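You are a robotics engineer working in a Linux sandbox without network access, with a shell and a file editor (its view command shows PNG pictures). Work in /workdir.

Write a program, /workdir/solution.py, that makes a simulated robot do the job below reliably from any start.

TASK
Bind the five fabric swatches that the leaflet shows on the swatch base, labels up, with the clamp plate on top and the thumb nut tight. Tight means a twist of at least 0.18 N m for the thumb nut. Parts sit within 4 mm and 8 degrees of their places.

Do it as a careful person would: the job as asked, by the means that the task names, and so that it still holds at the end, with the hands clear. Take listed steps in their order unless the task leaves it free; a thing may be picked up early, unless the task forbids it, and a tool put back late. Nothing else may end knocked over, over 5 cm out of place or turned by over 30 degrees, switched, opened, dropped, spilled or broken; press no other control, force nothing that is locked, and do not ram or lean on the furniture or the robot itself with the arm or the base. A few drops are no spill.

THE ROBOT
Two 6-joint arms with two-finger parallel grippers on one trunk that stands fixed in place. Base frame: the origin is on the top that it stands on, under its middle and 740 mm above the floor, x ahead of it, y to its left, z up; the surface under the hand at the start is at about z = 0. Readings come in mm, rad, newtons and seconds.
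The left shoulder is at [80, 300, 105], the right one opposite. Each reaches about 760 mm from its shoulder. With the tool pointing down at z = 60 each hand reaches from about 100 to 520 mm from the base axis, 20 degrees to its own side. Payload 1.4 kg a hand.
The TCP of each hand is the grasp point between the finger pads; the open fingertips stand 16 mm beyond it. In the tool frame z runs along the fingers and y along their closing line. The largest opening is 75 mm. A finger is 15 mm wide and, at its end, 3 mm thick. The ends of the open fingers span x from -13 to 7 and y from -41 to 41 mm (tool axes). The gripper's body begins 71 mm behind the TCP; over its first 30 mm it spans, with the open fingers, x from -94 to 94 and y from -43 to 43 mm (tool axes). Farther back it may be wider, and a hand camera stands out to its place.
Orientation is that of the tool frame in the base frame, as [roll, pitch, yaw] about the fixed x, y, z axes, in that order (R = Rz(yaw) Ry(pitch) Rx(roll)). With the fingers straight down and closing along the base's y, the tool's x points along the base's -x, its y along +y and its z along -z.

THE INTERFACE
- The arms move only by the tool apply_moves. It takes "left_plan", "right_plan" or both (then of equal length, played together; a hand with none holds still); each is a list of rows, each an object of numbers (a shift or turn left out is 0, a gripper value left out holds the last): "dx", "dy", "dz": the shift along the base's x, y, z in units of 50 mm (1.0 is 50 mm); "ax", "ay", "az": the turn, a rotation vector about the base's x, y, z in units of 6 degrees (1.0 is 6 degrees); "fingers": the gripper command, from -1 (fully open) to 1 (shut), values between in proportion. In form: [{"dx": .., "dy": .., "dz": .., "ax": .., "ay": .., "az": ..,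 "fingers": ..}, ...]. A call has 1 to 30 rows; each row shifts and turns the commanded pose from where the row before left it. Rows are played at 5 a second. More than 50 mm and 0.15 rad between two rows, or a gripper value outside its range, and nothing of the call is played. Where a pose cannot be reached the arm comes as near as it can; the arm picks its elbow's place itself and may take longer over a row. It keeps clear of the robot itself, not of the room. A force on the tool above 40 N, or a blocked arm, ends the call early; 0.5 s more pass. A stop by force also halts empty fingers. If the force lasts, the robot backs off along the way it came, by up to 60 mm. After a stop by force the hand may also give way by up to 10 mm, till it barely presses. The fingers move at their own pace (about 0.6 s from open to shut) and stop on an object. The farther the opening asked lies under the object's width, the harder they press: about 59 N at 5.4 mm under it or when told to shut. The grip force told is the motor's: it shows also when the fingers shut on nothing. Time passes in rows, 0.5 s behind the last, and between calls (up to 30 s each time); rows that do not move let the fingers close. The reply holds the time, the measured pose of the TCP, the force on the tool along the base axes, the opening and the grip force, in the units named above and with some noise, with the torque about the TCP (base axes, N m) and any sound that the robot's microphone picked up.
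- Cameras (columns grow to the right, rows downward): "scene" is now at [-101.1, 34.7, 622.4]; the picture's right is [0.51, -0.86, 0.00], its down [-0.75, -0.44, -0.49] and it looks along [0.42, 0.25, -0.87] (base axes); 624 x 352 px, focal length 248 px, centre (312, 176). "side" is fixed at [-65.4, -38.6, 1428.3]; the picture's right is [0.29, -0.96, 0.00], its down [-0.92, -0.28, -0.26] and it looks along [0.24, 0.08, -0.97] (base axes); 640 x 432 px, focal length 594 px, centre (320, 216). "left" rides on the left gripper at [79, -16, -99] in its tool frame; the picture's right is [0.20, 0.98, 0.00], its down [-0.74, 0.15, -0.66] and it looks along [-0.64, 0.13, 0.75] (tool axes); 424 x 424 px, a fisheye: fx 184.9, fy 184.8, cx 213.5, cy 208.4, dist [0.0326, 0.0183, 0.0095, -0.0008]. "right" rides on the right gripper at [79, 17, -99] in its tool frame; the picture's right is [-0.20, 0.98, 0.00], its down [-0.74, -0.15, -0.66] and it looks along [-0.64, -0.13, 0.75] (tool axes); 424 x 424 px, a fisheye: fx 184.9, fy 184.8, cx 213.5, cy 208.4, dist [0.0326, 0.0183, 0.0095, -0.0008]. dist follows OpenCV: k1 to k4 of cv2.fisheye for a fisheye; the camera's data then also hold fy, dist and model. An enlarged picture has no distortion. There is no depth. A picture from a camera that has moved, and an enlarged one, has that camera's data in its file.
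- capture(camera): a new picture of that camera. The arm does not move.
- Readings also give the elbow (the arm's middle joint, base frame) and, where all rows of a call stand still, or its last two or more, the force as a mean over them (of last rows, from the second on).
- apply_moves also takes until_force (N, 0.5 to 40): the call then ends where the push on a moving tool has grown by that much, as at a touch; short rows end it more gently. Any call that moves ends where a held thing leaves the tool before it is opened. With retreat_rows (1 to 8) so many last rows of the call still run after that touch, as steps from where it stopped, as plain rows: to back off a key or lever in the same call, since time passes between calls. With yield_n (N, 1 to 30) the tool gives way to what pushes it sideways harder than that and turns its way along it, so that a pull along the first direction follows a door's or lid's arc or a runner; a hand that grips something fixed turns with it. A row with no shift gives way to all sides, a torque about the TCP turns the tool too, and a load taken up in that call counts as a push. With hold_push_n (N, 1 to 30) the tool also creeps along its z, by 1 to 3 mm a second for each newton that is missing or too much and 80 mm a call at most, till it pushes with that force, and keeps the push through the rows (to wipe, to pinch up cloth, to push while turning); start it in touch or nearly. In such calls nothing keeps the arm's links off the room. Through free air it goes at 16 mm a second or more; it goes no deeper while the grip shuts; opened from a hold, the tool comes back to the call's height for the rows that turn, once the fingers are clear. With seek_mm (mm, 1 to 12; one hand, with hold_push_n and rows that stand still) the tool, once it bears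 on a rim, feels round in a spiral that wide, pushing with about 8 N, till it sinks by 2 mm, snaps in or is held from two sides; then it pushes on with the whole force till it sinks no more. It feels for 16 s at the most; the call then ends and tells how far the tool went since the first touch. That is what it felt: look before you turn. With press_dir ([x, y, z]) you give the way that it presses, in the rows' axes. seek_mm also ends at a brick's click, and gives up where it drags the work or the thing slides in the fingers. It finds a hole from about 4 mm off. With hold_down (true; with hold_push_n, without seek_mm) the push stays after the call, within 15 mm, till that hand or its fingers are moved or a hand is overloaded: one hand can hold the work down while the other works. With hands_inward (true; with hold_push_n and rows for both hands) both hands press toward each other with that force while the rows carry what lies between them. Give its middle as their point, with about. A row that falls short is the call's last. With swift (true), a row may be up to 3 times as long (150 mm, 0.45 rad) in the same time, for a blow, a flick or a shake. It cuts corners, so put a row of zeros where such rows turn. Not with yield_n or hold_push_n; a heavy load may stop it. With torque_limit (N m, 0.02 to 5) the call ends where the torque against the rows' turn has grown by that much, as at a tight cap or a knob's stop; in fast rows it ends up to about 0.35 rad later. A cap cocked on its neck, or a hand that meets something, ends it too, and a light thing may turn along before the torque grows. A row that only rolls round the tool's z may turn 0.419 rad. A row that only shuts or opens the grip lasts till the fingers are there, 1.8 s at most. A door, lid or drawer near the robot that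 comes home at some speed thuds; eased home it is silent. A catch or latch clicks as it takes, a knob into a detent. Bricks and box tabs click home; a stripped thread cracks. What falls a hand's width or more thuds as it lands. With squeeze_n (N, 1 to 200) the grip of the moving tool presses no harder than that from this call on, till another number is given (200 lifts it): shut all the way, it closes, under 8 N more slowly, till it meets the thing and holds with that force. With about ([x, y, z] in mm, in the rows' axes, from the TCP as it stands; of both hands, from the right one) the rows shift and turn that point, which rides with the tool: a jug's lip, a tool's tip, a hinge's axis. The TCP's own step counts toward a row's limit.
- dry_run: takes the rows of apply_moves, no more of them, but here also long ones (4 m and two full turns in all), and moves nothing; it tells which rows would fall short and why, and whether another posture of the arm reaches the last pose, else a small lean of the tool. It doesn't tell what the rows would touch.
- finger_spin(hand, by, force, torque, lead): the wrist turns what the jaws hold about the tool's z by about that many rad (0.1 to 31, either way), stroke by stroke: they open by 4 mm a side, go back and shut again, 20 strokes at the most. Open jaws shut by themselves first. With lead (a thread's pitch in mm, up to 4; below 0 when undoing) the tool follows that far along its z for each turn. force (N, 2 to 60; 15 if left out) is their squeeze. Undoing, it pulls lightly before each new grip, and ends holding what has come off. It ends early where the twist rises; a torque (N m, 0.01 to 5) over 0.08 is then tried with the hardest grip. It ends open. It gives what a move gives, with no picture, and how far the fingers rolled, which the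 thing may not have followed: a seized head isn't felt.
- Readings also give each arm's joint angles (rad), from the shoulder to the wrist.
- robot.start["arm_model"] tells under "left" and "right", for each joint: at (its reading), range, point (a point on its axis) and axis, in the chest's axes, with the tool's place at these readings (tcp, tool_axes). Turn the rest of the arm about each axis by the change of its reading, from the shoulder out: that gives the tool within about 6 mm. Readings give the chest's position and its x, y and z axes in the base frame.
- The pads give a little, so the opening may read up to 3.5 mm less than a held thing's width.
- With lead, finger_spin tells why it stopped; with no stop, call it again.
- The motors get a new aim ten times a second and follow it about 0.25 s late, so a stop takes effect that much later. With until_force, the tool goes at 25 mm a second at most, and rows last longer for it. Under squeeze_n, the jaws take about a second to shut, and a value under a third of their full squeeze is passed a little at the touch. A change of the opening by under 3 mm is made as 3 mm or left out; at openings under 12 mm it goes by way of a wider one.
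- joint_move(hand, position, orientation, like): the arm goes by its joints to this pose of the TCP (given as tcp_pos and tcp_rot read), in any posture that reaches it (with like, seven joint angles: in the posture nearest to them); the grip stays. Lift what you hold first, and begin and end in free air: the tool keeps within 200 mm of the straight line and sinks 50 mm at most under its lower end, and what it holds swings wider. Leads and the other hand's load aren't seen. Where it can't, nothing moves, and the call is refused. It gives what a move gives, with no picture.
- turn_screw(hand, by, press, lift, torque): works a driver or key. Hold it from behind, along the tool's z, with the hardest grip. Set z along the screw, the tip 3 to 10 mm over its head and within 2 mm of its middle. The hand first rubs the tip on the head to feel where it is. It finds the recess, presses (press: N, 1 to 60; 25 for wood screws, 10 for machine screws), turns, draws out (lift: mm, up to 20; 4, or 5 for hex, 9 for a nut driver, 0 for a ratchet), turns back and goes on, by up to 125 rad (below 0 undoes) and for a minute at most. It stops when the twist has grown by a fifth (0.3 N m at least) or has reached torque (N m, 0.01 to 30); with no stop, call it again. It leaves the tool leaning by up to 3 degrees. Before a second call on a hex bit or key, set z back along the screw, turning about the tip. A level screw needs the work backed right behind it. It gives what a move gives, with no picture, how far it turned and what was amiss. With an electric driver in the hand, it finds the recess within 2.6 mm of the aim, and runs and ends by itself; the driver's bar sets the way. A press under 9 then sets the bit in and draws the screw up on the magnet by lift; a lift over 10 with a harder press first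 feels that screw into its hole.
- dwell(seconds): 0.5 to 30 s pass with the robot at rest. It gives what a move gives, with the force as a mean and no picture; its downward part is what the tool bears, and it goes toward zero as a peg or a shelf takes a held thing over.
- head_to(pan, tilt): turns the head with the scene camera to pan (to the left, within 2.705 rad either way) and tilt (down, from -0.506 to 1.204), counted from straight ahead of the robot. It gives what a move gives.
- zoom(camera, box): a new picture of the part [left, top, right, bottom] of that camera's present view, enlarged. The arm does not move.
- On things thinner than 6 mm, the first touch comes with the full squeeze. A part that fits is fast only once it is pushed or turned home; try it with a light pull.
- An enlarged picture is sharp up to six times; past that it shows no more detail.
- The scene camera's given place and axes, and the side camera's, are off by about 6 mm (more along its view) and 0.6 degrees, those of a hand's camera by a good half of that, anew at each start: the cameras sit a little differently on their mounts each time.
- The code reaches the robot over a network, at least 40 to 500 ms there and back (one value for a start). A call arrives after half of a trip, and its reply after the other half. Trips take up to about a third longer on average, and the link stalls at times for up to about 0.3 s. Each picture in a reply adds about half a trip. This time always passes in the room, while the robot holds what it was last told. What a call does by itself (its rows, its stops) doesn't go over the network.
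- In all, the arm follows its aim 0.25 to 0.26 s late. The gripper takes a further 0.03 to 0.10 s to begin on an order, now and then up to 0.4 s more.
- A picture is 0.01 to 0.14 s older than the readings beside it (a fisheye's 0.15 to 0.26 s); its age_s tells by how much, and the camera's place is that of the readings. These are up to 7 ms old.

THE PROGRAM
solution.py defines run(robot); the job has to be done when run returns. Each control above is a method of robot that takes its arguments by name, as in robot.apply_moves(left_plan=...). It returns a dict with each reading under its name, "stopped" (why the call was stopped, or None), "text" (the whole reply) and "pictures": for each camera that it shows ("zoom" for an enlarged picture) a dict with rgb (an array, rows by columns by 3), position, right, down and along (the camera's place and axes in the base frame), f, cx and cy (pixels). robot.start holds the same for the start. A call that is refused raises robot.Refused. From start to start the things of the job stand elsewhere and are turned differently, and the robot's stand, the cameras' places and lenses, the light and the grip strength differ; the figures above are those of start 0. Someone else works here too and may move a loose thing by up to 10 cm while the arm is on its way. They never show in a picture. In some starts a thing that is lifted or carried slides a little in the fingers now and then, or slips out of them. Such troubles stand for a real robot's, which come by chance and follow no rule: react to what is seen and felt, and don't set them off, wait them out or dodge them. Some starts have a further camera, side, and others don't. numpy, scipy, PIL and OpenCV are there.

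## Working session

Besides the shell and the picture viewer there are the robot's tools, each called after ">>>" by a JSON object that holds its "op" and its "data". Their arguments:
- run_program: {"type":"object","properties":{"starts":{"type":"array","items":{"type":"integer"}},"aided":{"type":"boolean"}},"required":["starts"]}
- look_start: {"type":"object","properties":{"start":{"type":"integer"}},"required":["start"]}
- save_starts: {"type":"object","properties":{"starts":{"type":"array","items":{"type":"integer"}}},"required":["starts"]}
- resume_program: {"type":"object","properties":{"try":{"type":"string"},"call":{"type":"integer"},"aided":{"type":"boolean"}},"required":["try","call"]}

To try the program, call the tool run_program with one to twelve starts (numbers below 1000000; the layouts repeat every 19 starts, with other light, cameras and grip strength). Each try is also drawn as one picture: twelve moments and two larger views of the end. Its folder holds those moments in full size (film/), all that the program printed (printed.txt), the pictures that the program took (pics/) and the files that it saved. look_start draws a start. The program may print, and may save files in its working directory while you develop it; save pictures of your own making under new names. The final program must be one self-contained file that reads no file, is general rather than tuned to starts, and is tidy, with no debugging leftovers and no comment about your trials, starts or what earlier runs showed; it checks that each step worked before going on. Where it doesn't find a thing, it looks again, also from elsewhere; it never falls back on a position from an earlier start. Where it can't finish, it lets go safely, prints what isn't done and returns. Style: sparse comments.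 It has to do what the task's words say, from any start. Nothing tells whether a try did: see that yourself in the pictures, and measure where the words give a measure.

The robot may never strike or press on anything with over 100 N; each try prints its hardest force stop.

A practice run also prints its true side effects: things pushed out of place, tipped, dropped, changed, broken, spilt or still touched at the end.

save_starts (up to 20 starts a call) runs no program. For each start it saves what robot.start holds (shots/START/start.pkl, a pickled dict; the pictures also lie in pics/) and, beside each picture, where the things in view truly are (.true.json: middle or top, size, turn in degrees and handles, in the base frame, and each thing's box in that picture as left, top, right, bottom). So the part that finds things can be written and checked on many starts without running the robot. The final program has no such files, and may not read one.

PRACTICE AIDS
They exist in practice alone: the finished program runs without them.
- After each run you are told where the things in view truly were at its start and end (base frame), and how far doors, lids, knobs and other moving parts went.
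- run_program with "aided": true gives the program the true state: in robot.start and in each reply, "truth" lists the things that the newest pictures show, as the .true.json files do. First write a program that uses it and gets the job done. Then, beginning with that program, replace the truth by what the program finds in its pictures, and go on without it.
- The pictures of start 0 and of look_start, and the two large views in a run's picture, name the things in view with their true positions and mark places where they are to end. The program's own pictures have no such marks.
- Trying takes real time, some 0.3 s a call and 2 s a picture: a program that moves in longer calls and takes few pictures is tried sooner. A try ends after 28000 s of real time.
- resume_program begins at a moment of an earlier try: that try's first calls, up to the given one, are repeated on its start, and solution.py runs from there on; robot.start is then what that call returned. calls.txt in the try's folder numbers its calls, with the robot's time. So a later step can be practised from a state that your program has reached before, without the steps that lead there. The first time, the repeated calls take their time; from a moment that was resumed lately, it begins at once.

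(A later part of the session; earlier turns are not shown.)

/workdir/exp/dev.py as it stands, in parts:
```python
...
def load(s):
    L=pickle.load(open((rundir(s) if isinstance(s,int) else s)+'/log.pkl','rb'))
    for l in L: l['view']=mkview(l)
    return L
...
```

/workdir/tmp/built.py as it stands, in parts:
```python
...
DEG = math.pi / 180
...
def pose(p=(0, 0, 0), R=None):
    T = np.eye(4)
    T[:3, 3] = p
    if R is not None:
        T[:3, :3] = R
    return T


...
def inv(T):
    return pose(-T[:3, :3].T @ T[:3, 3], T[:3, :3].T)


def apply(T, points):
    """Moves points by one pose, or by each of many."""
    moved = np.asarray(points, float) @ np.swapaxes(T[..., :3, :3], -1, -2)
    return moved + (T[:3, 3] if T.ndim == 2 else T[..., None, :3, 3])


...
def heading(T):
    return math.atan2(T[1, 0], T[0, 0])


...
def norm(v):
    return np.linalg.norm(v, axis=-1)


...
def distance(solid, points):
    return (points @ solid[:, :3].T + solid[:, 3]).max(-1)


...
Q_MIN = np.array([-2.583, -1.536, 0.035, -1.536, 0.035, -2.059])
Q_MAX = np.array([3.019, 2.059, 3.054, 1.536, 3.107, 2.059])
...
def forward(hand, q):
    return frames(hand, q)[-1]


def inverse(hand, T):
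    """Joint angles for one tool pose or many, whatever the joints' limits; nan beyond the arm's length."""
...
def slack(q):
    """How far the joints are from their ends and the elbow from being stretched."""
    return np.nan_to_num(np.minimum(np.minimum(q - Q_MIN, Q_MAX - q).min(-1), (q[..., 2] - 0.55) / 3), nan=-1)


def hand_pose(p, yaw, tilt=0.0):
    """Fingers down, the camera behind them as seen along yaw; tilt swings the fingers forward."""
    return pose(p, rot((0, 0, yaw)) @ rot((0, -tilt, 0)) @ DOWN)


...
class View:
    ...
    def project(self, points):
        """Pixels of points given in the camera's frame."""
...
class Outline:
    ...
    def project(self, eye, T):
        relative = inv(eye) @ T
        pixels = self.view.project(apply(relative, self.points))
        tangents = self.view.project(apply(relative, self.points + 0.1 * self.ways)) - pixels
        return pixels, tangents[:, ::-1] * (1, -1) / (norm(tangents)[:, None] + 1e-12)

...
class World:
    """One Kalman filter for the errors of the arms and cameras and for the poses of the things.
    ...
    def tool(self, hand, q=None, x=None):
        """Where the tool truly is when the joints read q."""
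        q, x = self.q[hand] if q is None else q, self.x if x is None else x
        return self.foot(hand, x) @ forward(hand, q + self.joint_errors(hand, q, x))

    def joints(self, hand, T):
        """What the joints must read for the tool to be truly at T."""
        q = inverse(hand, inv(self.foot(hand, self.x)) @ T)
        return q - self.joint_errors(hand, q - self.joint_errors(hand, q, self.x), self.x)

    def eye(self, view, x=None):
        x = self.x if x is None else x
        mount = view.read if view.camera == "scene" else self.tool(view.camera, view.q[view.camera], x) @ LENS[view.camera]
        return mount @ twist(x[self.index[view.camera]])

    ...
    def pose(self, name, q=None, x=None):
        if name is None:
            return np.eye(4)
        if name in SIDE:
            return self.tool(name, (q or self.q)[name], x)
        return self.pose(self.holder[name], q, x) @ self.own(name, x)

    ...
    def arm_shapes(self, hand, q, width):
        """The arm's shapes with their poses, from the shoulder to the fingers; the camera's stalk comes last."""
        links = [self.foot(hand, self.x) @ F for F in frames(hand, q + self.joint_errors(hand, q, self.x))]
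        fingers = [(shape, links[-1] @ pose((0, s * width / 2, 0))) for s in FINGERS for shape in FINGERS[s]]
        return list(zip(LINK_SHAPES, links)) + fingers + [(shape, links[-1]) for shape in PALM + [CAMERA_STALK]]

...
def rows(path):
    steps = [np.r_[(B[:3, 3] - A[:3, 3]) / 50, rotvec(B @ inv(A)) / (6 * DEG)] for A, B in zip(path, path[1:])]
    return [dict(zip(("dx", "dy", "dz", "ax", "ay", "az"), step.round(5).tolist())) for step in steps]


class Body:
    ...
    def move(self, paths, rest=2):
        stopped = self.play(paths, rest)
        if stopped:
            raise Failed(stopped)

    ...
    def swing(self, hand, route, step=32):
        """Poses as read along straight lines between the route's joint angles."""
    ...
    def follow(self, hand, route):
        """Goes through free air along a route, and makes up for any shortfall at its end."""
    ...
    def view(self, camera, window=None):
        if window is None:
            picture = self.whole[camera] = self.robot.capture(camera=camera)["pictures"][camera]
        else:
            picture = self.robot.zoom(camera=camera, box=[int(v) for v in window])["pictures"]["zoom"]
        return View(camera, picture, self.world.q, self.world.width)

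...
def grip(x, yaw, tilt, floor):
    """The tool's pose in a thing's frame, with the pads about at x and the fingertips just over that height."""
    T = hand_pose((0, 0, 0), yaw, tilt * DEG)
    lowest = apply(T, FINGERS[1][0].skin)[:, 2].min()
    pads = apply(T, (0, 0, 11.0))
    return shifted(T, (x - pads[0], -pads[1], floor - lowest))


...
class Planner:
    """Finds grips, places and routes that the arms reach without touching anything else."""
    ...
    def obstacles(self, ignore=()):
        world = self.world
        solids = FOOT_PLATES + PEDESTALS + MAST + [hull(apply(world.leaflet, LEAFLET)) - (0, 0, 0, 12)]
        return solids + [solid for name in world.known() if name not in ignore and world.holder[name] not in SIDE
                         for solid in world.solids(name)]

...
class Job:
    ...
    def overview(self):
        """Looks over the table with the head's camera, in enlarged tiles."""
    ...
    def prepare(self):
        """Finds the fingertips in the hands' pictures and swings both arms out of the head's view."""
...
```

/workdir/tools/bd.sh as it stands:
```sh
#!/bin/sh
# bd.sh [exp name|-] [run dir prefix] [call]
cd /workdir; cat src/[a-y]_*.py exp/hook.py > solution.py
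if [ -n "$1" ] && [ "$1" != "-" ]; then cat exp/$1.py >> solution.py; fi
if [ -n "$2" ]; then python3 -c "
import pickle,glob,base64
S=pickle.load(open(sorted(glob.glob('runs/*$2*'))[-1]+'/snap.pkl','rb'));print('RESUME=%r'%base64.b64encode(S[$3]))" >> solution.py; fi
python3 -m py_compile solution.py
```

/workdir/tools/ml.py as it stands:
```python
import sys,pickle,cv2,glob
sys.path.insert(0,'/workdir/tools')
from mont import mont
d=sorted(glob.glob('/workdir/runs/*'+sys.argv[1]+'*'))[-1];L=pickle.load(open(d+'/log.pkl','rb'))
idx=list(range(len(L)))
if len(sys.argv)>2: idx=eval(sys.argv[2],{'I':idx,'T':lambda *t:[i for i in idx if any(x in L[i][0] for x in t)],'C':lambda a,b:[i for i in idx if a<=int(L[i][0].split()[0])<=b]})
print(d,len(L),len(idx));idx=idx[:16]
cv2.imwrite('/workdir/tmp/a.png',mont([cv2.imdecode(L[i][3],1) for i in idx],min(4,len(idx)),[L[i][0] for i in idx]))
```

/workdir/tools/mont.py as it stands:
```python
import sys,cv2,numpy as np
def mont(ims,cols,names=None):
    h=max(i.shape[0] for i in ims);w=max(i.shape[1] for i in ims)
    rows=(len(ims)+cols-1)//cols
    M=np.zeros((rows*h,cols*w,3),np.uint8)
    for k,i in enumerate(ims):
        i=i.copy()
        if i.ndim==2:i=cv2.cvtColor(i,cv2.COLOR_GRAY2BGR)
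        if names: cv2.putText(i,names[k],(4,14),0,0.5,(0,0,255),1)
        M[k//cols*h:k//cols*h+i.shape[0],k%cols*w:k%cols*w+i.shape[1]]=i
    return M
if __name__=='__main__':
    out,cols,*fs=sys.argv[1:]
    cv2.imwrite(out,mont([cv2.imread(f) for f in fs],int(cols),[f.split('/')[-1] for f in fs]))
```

View /workdir/tmp/b.png

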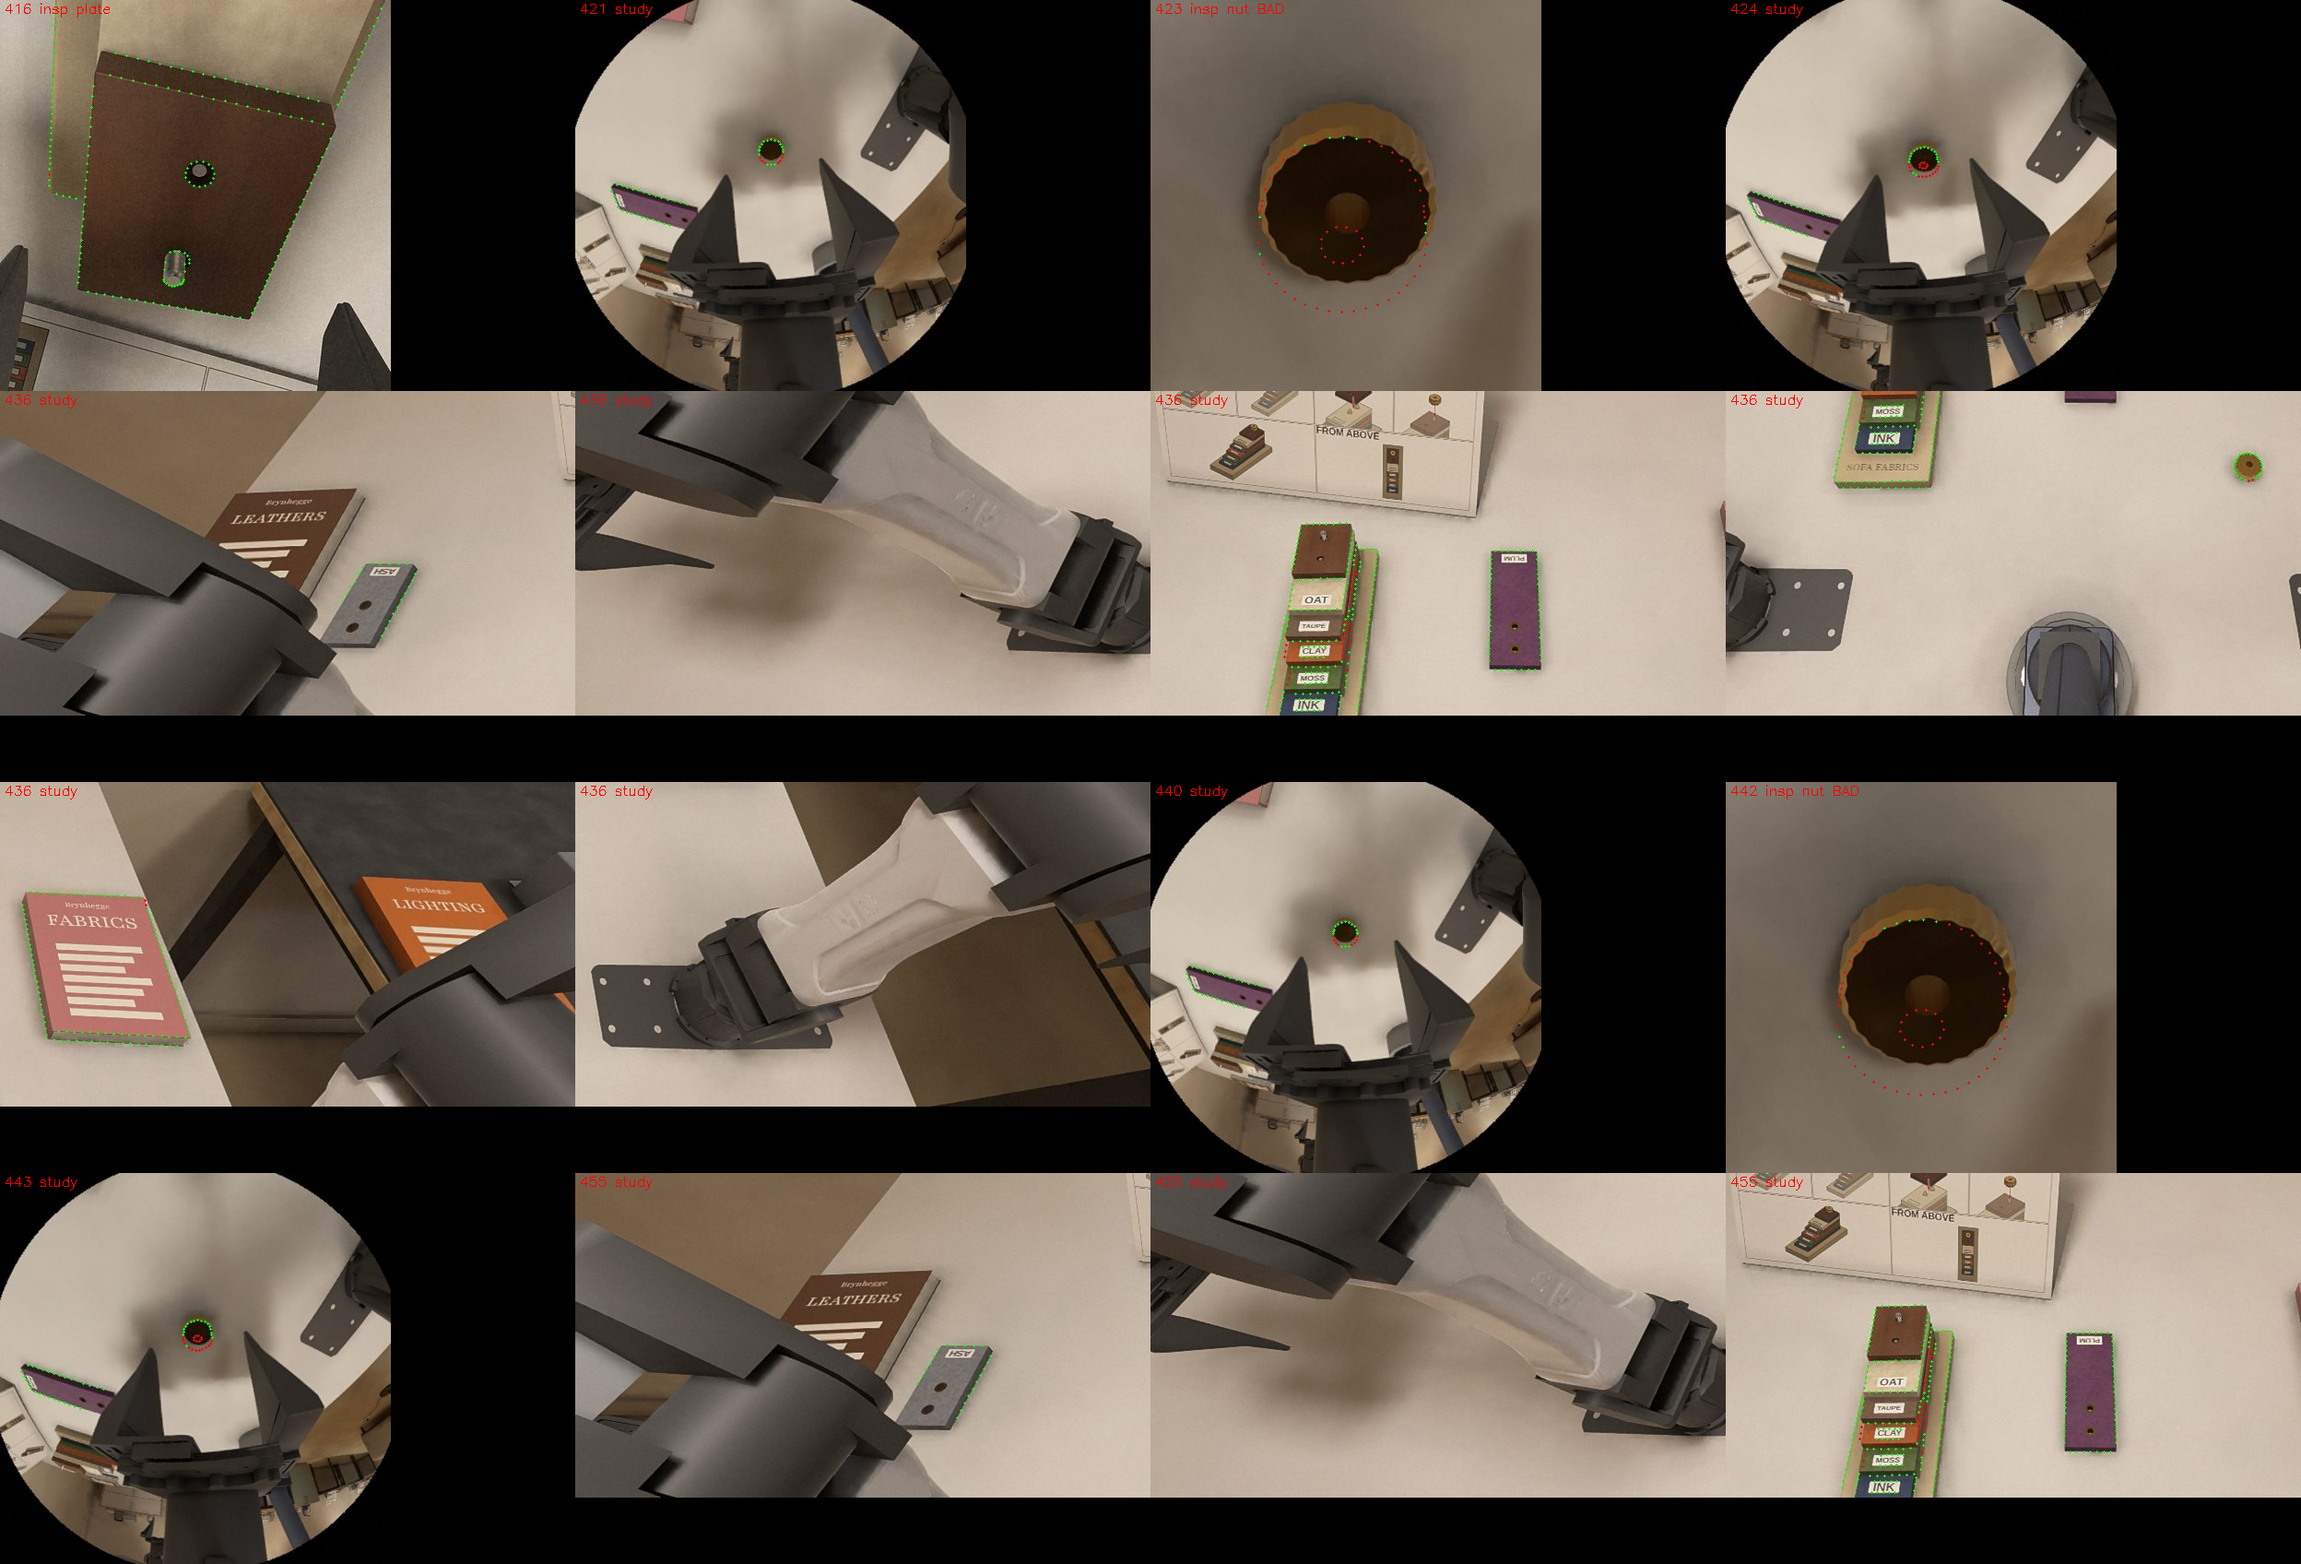

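View /workdir/tmp/a.png

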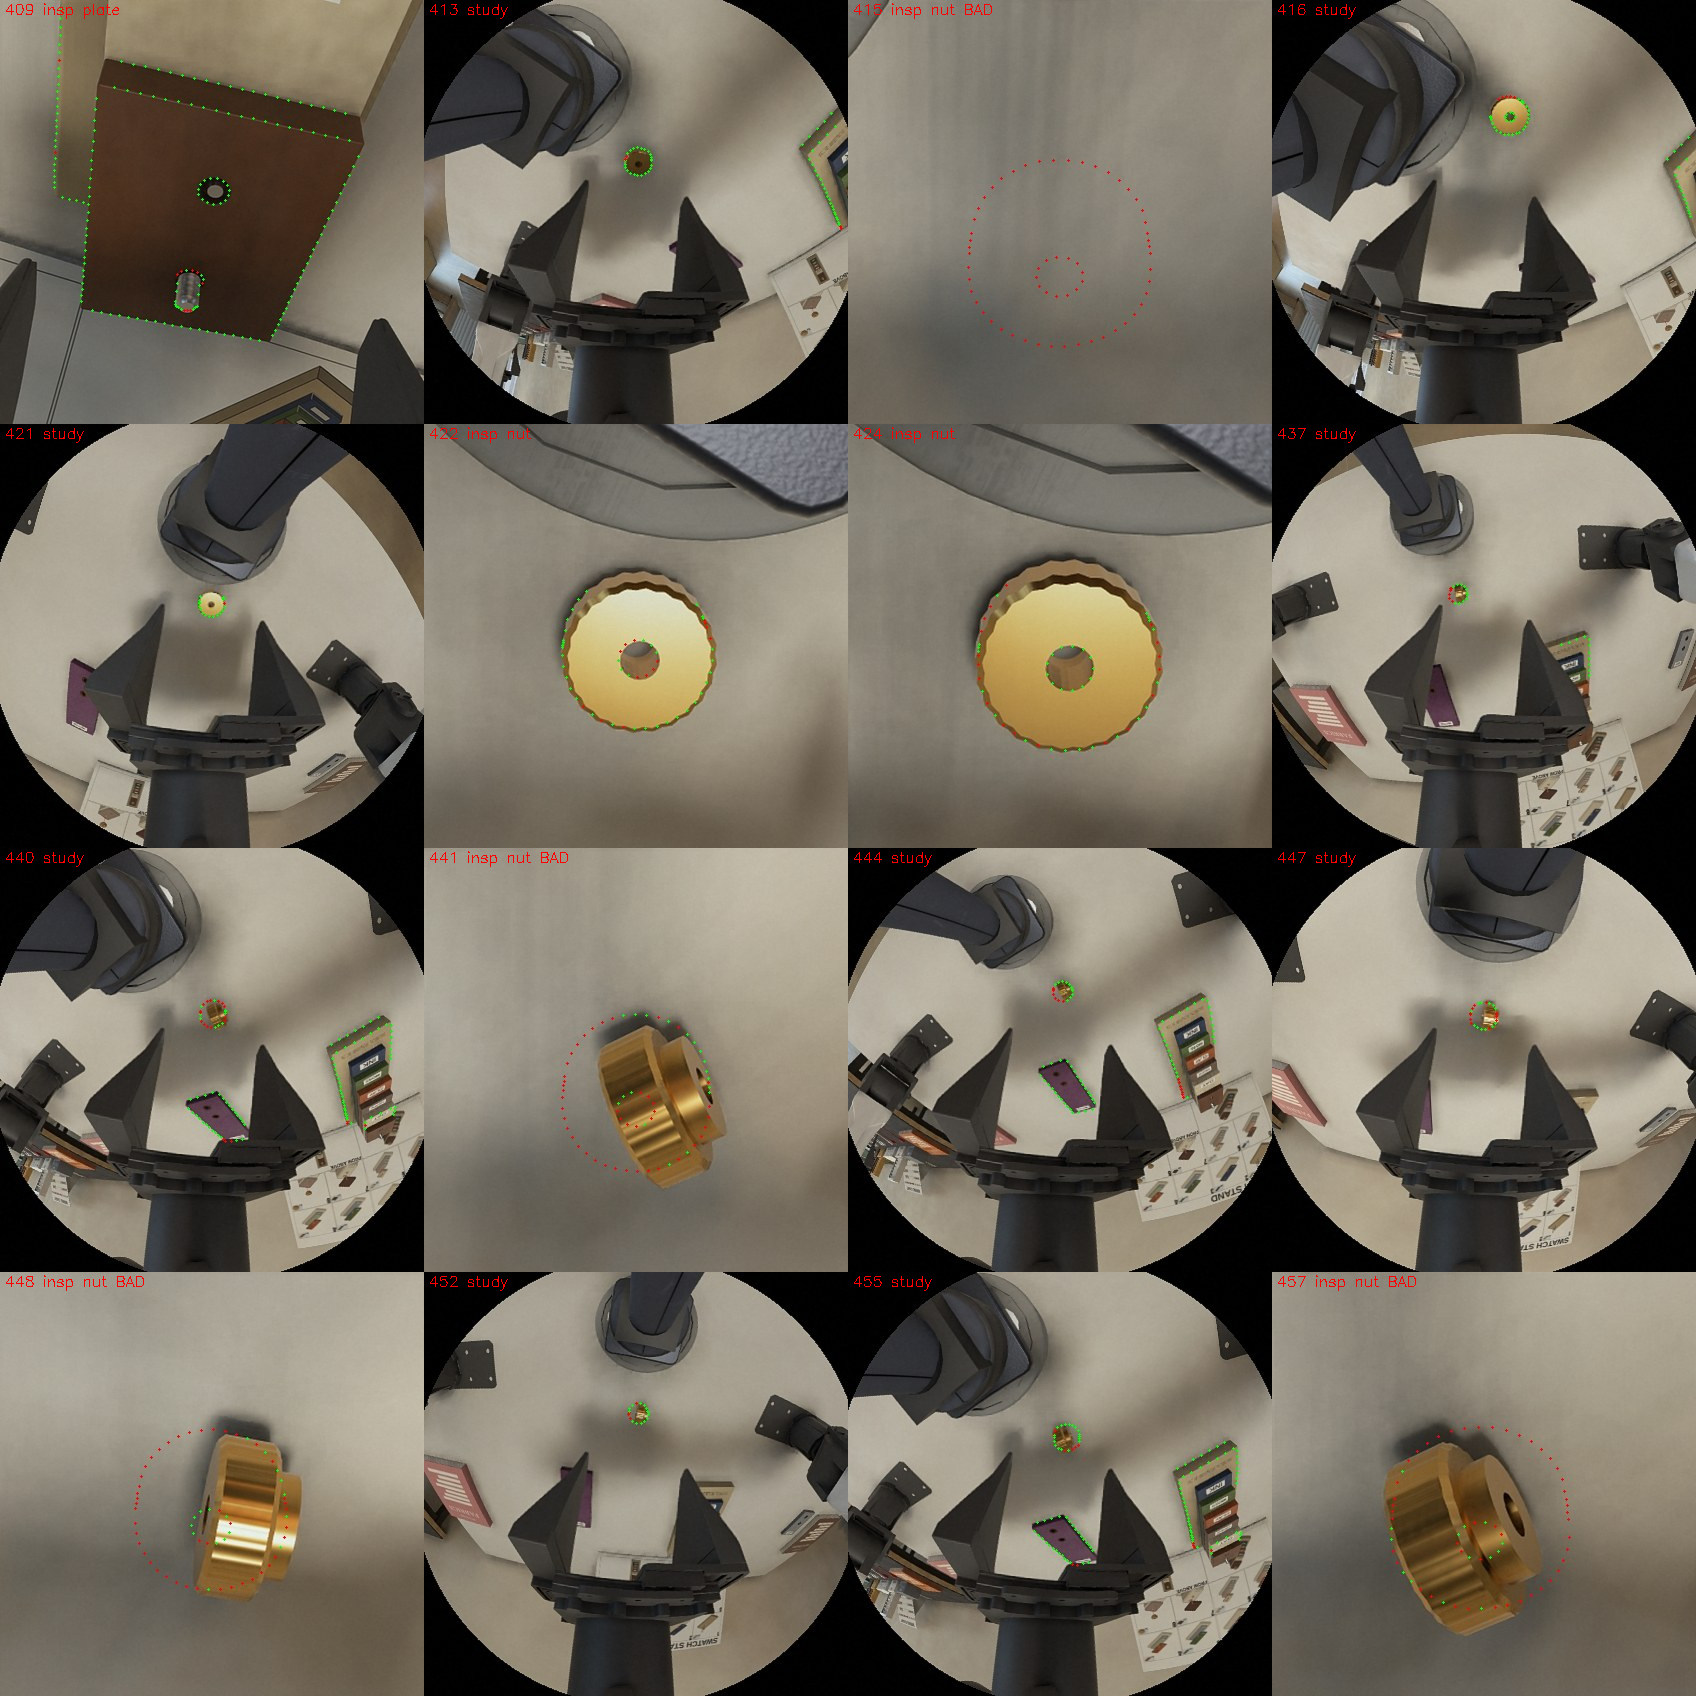

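```bash
cd /workdir; python3 tools/ml.py 029_start60 'C(386,424)'; python3 -c "
import cv2;a=cv2.imread('tmp/a.png');cv2.imwrite('tmp/a.png',cv2.resize(a,None,fx=.7,fy=.7,interpolation=cv2.INTER_AREA))"; cat src/d_find.py
```

```text
/workdir/runs/029_start60 66 6


# ---------------------------------------------------------------- finding things

CELL = 3.0
GRID = np.stack(np.meshgrid(np.arange(-60, 740, CELL), np.arange(-800, 900, CELL), [THICK], indexing="ij"), -1)[:, :, 0]


def find_leaflet(world, view):
    """The pose of the leaflet's foot, from the outline of its sheet."""
    points, ways, _ = (np.concatenate(part) for part in zip(*(
        line(a, b, 20) for a, b in zip(LEAFLET_FACE, np.roll(LEAFLET_FACE, -1, 0)))))
    back, best = inv(world.eye(view)), (0.3, None)
    places = np.stack(np.meshgrid(np.arange(380, 720, 5.0), np.arange(-400, 500, 5.0), [0.0]), -1).reshape(-1, 1, 3)
    for yaw in np.arange(-24, 25, 1.5) * DEG:
        turn = flat(0, 0, yaw)
        pixels, ahead = (view.project(apply(back, places + apply(turn, p))) for p in (points, points + ways))
        tangents = (ahead - pixels) / norm(ahead - pixels)[..., None]
        merit = (view.edge_strength(pixels, tangents[..., ::-1] * (1, -1)) * view.shows(pixels)).mean(1)
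        if merit.max() > best[0]:
            best = merit.max(), shifted(turn, places[merit.argmax(), 0])
    return best[1]


def stencils(thing, yaw):
    """Filters that take the mean over a thing's top and over a band round it."""
    half = (thing.hi - thing.lo)[:2] / 2
    n = int((norm(half) + 14) / CELL)
    cells = np.stack(np.meshgrid(*[np.arange(-n, n + 1) * CELL] * 2, indexing="ij"), -1) @ rot((0, 0, yaw))[:2, :2]
    beyond = (abs(cells) - half).max(-1) if thing.periods else norm(cells) - half[0]
    return [np.float32(part / part.sum()) for part in (beyond < -1, (beyond > 3) & (beyond < 12))]


def resting(thing, T, supports):
    """How a thing comes to lie on the supports if it is let down over the pose T."""
    middle, spans = thing.middle * (1, 1, 0), zip(thing.lo[:2] + 3, thing.hi[:2] - 3)
    under = np.array(list(itertools.product(*(np.linspace(a, b, int((b - a) / 4) + 2) for a, b in spans), [0])))
    heights = np.max([roof(solid, apply(T, under)) for solid in supports], 0)
    a, b, z = linprog((0, 0, 1), middle - under - (0, 0, 1), -heights, bounds=(None, None)).x
    return T @ pose(middle + (0, 0, z), rot((math.atan(b), -math.atan(a), 0))) @ pose(-middle)


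def hanging(world, name):
    """The poses in which a part can have caught on the posts."""
    low = BASE_TOP + THICK * len(world.stack())
    for z in np.arange(low, POSTS[0][1], 9):
        droop = min(8 * DEG, (z - low) / THINGS[name].hi[0]) * (name in ORDER[:-1])
        yield world.pose("base") @ pose((0, 0, z), rot((0, droop, 0)))


class TopView:
    """The table's colours as seen from above, gathered from views that share one eye."""

    def __init__(self, world, views):
        self.world, self.views = world, views
        self.eye = world.eye(views[0])[:3, 3]
        rgb, self.seen = np.zeros(GRID.shape, np.float32), np.zeros(GRID.shape[:2], bool)
        for view in views:
            pixels = view.project(apply(inv(world.eye(view)), GRID))
            seen = view.shows(pixels, 1) & (norm(GRID - self.eye) < 2.4 * view.focal[0])
            rgb[seen] = view.sample(pixels)[seen]
            self.seen |= seen
        self.cover(world.robot_solids(views[0]) + FOOT_PLATES)
        if world.leaflet is not None:
            self.cover([hull(apply(world.leaflet, LEAFLET))])
        colours = np.log(rgb + 8) @ np.array([[1 / 3, 1, 0], [1 / 3, -1, -1], [1 / 3, 0, 1]], np.float32)
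        table = colours[self.seen & (abs(GRID[..., 0] - 330) < 280) & (abs(GRID[..., 1]) < 520)]
        if len(table) < 500:
            self.seen[:] = False
            table = colours[0]
        self.colours = colours - np.median(table[table[:, 0] >= np.percentile(table[:, 0], 45)], 0)
        self.nearest = np.min([self.unlike(thing.colour) for thing in THINGS.values()], 0)

    def cover(self, solids):
        seen, behind = self.seen[::2, ::2], np.zeros_like(self.seen[::2, ::2])
        below = self.eye + (GRID[::2, ::2][seen] - self.eye) * (self.eye[2] + 4) / (self.eye[2] - THICK)
        behind[seen] = hidden(solids, self.eye, below, 2.0)
        self.seen &= ~behind.repeat(2, 0).repeat(2, 1)[:len(GRID), :GRID.shape[1]]

    def unlike(self, colour):
        off = self.colours - np.float32(colour)
        off[..., 0] /= np.where(off[..., 0] < 0, 0.45, 0.2)
        off[..., 1:] /= 0.04 + 0.13 * norm(colour[1:])
        return (off ** 2).sum(-1)

    def likeness(self, name):
        """Where it looks like the thing, and where like the table: 0.5 for yes, -0.5 for no, 0 for unseen."""
        names = [name] + self.world.stack() * (name == "base")
        own, table = np.min([self.unlike(THINGS[name].colour) for name in names], 0), self.unlike((0, 0, 0))
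        like = cv2.medianBlur(np.uint8((own < table) & (own < np.minimum(self.nearest + 4, 9)) & self.seen), 3)
        like = binary_fill_holes(cv2.morphologyEx(like, cv2.MORPH_CLOSE, np.ones((5, 5))))
        return [np.float32((image - 0.5) * self.seen) for image in (like, (table < 9) & ~like)]

    def candidates(self, name, fallen=False):
        """Where the middle of the thing's top may be seen, and its heading, best first."""
        thing, maps = THINGS[name], self.likeness(name)
        if fallen:
            maps[1] = -maps[0]
        rows, columns = np.nonzero(cv2.blur(maps[0], (5, 5)) > 0.15)
        if not len(rows):
            return
        part = np.s_[max(rows.min() - 30, 0):rows.max() + 30, max(columns.min() - 30, 0):columns.max() + 30]
        yaws = np.arange(0, 180, 5) * DEG if thing.periods else [0.0]
        merits = np.stack([sum(cv2.filter2D(image[part], -1, stencil, borderType=cv2.BORDER_CONSTANT)
                               for image, stencil in zip(maps, stencils(thing, yaw))) for yaw in yaws], -1)
        for _ in range(3):
            i, j, k = np.unravel_index(merits.argmax(), merits.shape)
            if merits[i, j, k] < (0.5 if fallen or name == "base" and self.world.stack() else 0.62):
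                return
            yield GRID[part][i, j], yaws[k]
            merits[norm(GRID[part] - GRID[part][i, j]) < 0.4 * norm(thing.hi - thing.lo)] = 0

    def poses(self, name, spot, yaw, fallen=False):
        """The poses in which a thing is seen at that spot. One that has fallen may rest on others."""
        thing, world = THINGS[name], self.world
        solids = [world.solids(other) for other in world.known() if other != name and world.holder[other] not in SIDE]
        bodies, posts = FOOT_PLATES + [parts[0] for parts in solids], [post for parts in solids for post in parts[1:]]
        middle, heights = thing.middle * (1, 1, 0), np.arange(0, 90, 6) if fallen else [0]
        for turn in (0, math.pi)[:1 + (thing.periods == 1)]:
            tops = [spot + (self.eye - spot) * (z + thing.hi[2] - THICK) / (self.eye[2] - THICK) for z in heights]
            options = [flat(x, y, yaw + turn) @ pose(-middle) for x, y, _ in tops]
            if fallen:
                rests = [(resting(thing, T, supports), z) for T, z in zip(options, heights) for supports in (bodies, bodies + posts)]
                options = []
                for T, z in sorted(rests, key=lambda rest: abs(apply(rest[0], middle)[2] - rest[1])):
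                    if abs(apply(T, middle)[2] - z) < 7 and all(abs(apply(T - S, thing.footprint)).max() > 7 for S in options):
                        options.append(T)
            yield from options[:3]

    def coloured(self, name):
        """Whether a thing's top has its colour."""
        thing = THINGS[name]
        top = apply(self.world.pose(name), (thing.middle + 0.8 * (thing.footprint - thing.middle)) * (1, 1, 0) + (0, 0, thing.hi[2]))
        spots = self.eye + (top - self.eye) * (self.eye[2] - THICK) / (self.eye[2] - top[:, 2:])
        cells = np.clip(((spots - GRID[0, 0])[:, :2] / CELL).round().astype(int), 0, np.subtract(GRID.shape[:2], 1))
        votes = self.likeness(name)[0][tuple(cells.T)]
        return (votes > 0).sum() > 1.5 * (votes < 0).sum()

    def detail(self, name):
        """How well a thing's holes, label or posts show where they should be."""
        thing, T, total = THINGS[name], self.world.pose(name), 0
        for view in self.views:
            eye = self.world.eye(view)
            local = apply(inv(T), eye[:3, 3])
            outline = Outline(view, name, thing.edges(local, 0.6)[len(Block.edges(thing, local, 0.6)):])
            pixels, normals = outline.project(eye, T)
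            total += (view.edge_strength(pixels, normals) * view.shows(pixels)).sum()
        return total

    def confirm(self, name, poses):
        """Puts the thing into the world in the best of the poses that its edges bear out, if there is one."""
        world, found = self.world, []
        before, riders = (world.x, world.P), world.stack() * (name == "base")
        for T in poses:
            world.x, world.P = before[0].copy(), before[1].copy()
            world.put(name, T)
            verdict = world.fit(self.views, [name] + riders, [name])
            if verdict.get(name) and (not world.propped(name) or self.coloured(name)):
                merit = self.detail(name) + 100 * sum(verdict.values()) if isinstance(THINGS[name], (Swatch, Plate, Base)) else 0
                found.append((merit, T, world.x.copy(), world.P.copy()))
        if not found:
            world.x, world.P = before
            world.forget(name)
            return False
        _, T, x, P = max(found, key=lambda entry: entry[0])
        world.put(name, T)
        world.x, world.P = x, P
        self.cover(world.solids(name))
        return True

    def find(self, fallen):
        """Looks for all things whose place is not known; fallen gives the poses at which parts left the hand."""
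        world, whole = self.world, self.seen.copy()
        self.cover([solid for name in world.known() for solid in world.solids(name)])
        for name in THINGS:
            if name not in world.holder and name not in fallen:
                any(self.confirm(name, self.poses(name, *candidate)) for candidate in self.candidates(name))
        self.seen = whole
        for name, T in fallen.items():
            if name not in world.holder and "base" in world.holder:
                if norm((T - world.pose("base"))[:2, 3]) > 45 or not self.confirm(name, hanging(world, name)):
                    any(self.confirm(name, self.poses(name, *candidate, True)) for candidate in self.candidates(name, True))
```

View /workdir/tmp/a.png

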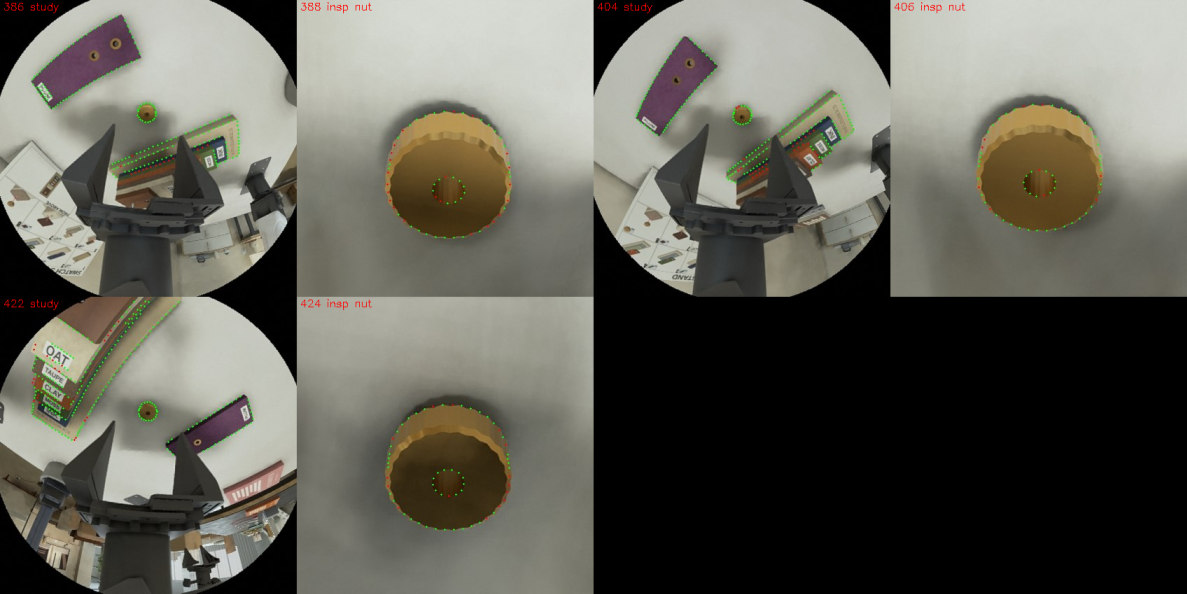

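```bash
cd /workdir/exp; cat >> dev.py <<'E'
def snap(run,call):
    import zlib
    S=pickle.load(open(sorted(glob.glob('/workdir/runs/*'+run+'*'))[-1]+'/snap.pkl','rb'));w,aim,_,d,_=pickle.loads(zlib.decompress(S[call]));W=World();W.__dict__.update(w);return W
E
cat > t16.py <<'E'
from dev import *
W=snap('029_start60',401);P=Planner(W,None)
print(W.pose('base')[:3,3],heading(W.pose('base'))/DEG,W.pose('nut')[:3,3],heading(W.pose('nut'))/DEG)
for yaw in (0,20,180):
  G=grip(0,yaw*DEG,0,1.0);T=W.pose('nut')@G;q=W.joints('left',T)
  print('yaw',yaw,q,'posts in tool',apply(inv(T)@W.pose('base'),[(0,0,87),(30,0,76),(-20,28,78),(-20,-28,78),(50,28,78),(50,-28,78)]).round().tolist())
  print([ (k,round(min(distance(s,apply(F,sh.skin)).min() for s in P.obstacles(['nut'])))) for k,(sh,F) in enumerate(W.arm_shapes('left',q,75))])
E
OMP_NUM_THREADS=1 python3 t16.py; grep -n "" ../runs/029_start60/calls.txt | sed -n '390,401p' | cut -c1-200
```

```text
[381.78 108.24  -0.01] -171.74999223479722 [301.23 -18.96  -0.  ] 37.072268358984395
yaw 0 [0.82 0.56 1.54 1.05 1.55 1.4 ] posts in tool [[-141.0, 53.0, -69.0], [-115.0, 67.0, -58.0], [-145.0, 19.0, -60.0], [-172.0, 68.0, -60.0], [-84.0, 53.0, -60.0], [-111.0, 102.0, -60.0]]
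[(0, -5), (1, 1), (2, 81), (3, 62), (4, 23), (5, 14), (6, 6), (7, 6), (8, 34), (9, 30), (10, 30), (11, 64), (12, 8), (13, 40), (14, 64)]
yaw 20 [0.83 0.5  1.62 1.02 1.55 1.76] posts in tool [[-151.0, 2.0, -69.0], [-131.0, 24.0, -58.0], [-143.0, -32.0, -60.0], [-185.0, 5.0, -60.0], [-97.0, 21.0, -60.0], [-139.0, 58.0, -60.0]]
[(0, -5), (1, 3), (2, 81), (3, 62), (4, 28), (5, 15), (6, 15), (7, 16), (8, 43), (9, 40), (10, 40), (11, 56), (12, 15), (13, 40), (14, 62)]
yaw 180 [ 1.04  0.56  1.53  1.05  1.55 -1.52] posts in tool [[141.0, -53.0, -69.0], [115.0, -67.0, -58.0], [145.0, -19.0, -60.0], [172.0, -68.0, -60.0], [84.0, -53.0, -60.0], [111.0, -102.0, -60.0]]
[(0, -5), (1, -1), (2, 90), (3, 71), (4, 28), (5, 22), (6, 22), (7, 64), (8, 27), (9, 23), (10, 23), (11, 24), (12, 43), (13, 60), (14, 24)]
390:390 632.7 s apply_moves
391:391 633.9 s apply_moves
392:392 634.9 s apply_moves
393:393 635.9 s apply_moves
394:394 637.5 s apply_moves
395:395 638.5 s apply_moves
396:396 639.6 s apply_moves
397:397 640.5 s apply_moves
398:398 641.6 s apply_moves
399:399 642.6 s apply_moves
400:400 644.0 s dwell
401:401 646.4 s apply_moves
```

```bash
cd /workdir; cat > exp/d3.py <<'E'
def EXPERIMENT(j):
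    W,B=j.world,j.body;R=B.robot
    j.prepare();j.overview()
    v=B.view('scene');eye=W.eye(v)[:3,3];rng=np.random.default_rng(0)
    Q=rng.uniform(Q_MIN+.1,Q_MAX-.1,(200000,6));T=forward('left',Q);p=T[:,:3,3]
    ok=(abs(p[:,0]-300)<70)&(abs(p[:,1]-100)<130)&(abs(p[:,2]-290)<70)&(slack(Q)>.08)&(Q[:,1]<.7)&(Q[:,1]>-.6)
    Q,T,p=Q[ok],T[ok],p[ok];d=(eye-p)/norm(eye-p)[:,None];ims=[]
    for ax in (1,0):
        k=np.argmax(abs((T[:,:3,ax]*d).sum(1)))
        B.move({'left':B.swing('left',[W.q['left'],np.r_[Q[k][0],-.3,1.9,1.0,1.57,0],Q[k]])},4)
        w=B.view('scene');px=w.project(apply(inv(W.eye(w))@W.tool('left'),(0,0,-60)))
        z=B.view('scene',[px[0]-85,px[1]-85,px[0]+85,px[1]+85]);im=cv2.resize(z.rgb[:,:,::-1],None,fx=2,fy=2,interpolation=cv2.INTER_CUBIC);im=(255*(im/255.)**.6).astype(np.uint8)
        for sh,F in W.arm_shapes('left',W.q['left'],75)[4:]:
            P=z.project(apply(inv(W.eye(z))@F,sh.skin))*2;cv2.polylines(im,[cv2.convexHull(P.astype(np.int32))],True,(0,255,0),1)
        print(abs((T[k,:3,ax]*d[k]).sum()),im.shape);ims.append(im)
    cv2.imwrite('shape.png',np.hstack(ims))
E
tools/bd.sh d3
```

```text
(no output)
```

>>> {"op": "run_program", "data": {"starts": [0]}}

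```text
start 0: the program ran to its end; ended at 33 s after 22 calls; force stops 0; side effects: none; picture: runs/031_start0/film.png
truly, at the start (base frame, mm): swatch base middle [400.0, 224.0, 44.0], turned -89.0 degrees; blue swatch middle [400.0, -116.0, 5.0], turned -95.0 degrees; green swatch middle [366.0, 333.0, 5.0], turned 92.0 degrees; orange swatch middle [348.0, 511.0, 5.0], turned -89.0 degrees; brown swatch middle [304.0, 94.0, 5.0], turned 64.0 degrees; cream swatch middle [372.0, 436.0, 5.0], turned 86.0 degrees; clamp plate middle [200.0, -188.0, 5.0], turned -13.0 degrees; thumb nut middle [90.0, 135.0, 7.0], turned 74.0 degrees; pink catalogue middle [404.0, -355.0, 9.0], turned -93.0 degrees; leaflet middle [650.0, 277.0, 133.0], turned -90.0 degrees; purple swatch middle [354.0, -20.0, 5.0], turned 90.0 degrees; grey swatch middle [354.0, 600.0, 5.0], turned 90.0 degrees
truly, at the end (base frame, mm): swatch base middle [400.0, 224.0, 44.0], turned -89.0 degrees; blue swatch middle [400.0, -116.0, 5.0], turned -95.0 degrees; green swatch middle [366.0, 333.0, 5.0], turned 92.0 degrees; orange swatch middle [348.0, 511.0, 5.0], turned -89.0 degrees; brown swatch middle [304.0, 94.0, 5.0], turned 64.0 degrees; cream swatch middle [372.0, 436.0, 5.0], turned 86.0 degrees; clamp plate middle [200.0, -188.0, 5.0], turned -13.0 degrees; thumb nut middle [90.0, 135.0, 7.0], turned 74.0 degrees; purple swatch middle [354.0, -20.0, 5.0], turned 90.0 degrees; pink catalogue middle [404.0, -355.0, 9.0], turned -93.0 degrees
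0.9997729028037964 (704, 1248, 3)
0.9948772037100522 (704, 1248, 3)
END 0 calls 22 pecks 0 0 real 35
```

```bash
cd /workdir; python3 -c "
import cv2,numpy as np;a=cv2.imread('runs/031_start0/shape.png');cv2.imwrite('tmp/a.png',np.hstack([a[:,250:1000],a[:,1248+250:1248+1000]]))"
```

```text
(no output)
```

View /workdir/tmp/a.png

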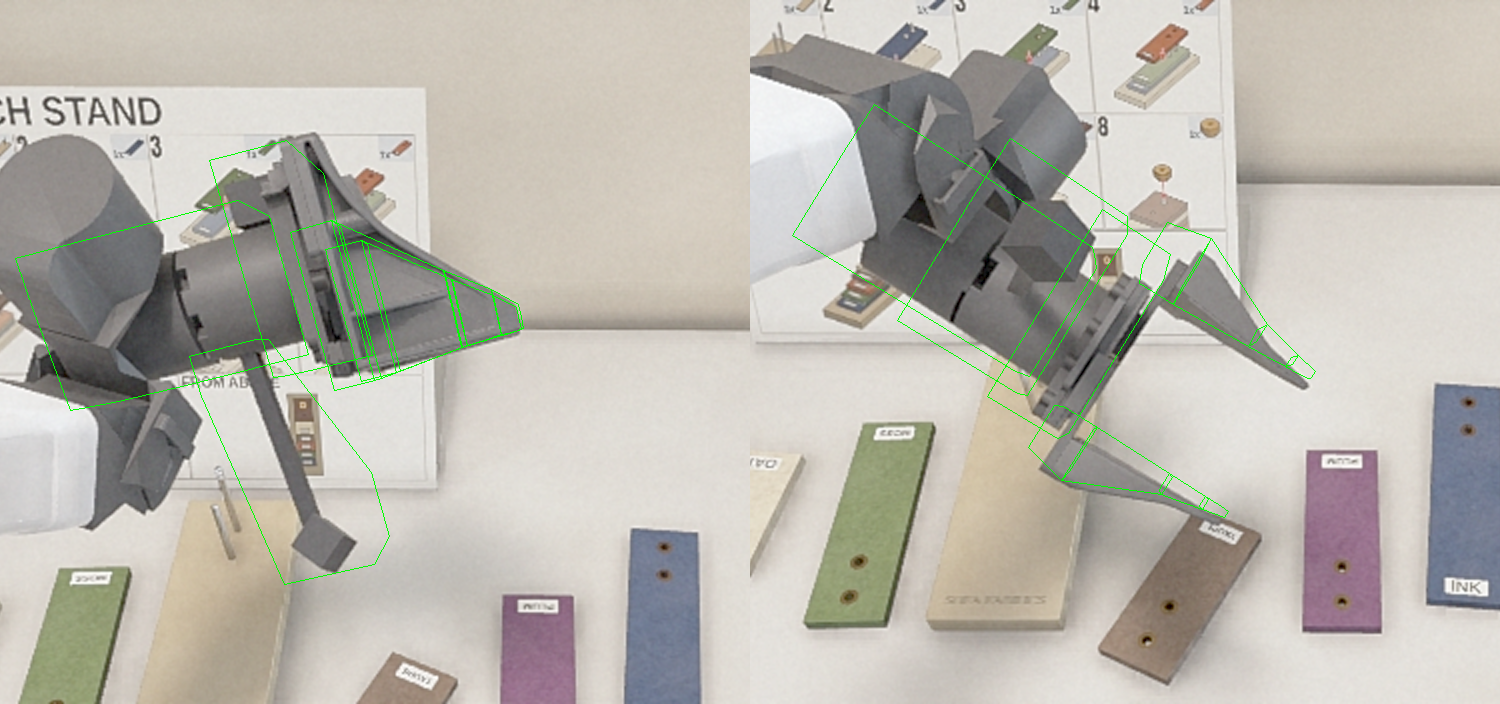

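```bash
cd /workdir; cat > exp/d4.py <<'E'
def EXPERIMENT(j):
    W,B=j.world,j.body;R=B.robot
    B.follow('right',[W.q['right'],inverse('right',hand_pose((280,-20,120),0.9))])
    def dry(h,poses):
        r=R.dry_run(**{h+'_plan':rows([B.aim[h],*poses])});r.pop('pictures');print(r)
    dry('left',[hand_pose((280,y,120),-0.9) for y in (250,150,50,-20,50,150,250)])
    dry('right',[hand_pose((x,y,z),0.9) for x,y,z in((250,-100,100),(30,-10,30),(250,-100,100),(250,-100,101),(150,-100,30),(110,-70,30),(90,-50,30),(70,-40,30))])
    dry('right',[hand_pose((x,y,z),0.9) for x,y,z in((250,-100,100),(250,-100,100),(250,-100,100),(250,-100,101),(150,-100,30),(110,-70,30),(90,-50,30),(70,-40,30))])
E
tools/bd.sh d4; grep -m3 "take nut" runs/028_start47/events.txt
```

```text
 425  557.1 take nut right (6.0,0.0,18.5|180.0)
 444  568.2 take nut right (5.6,-2.0,18.5|160.0)
 466  600.4 take nut right (0.0,0.0,18.0|-40.0)
```

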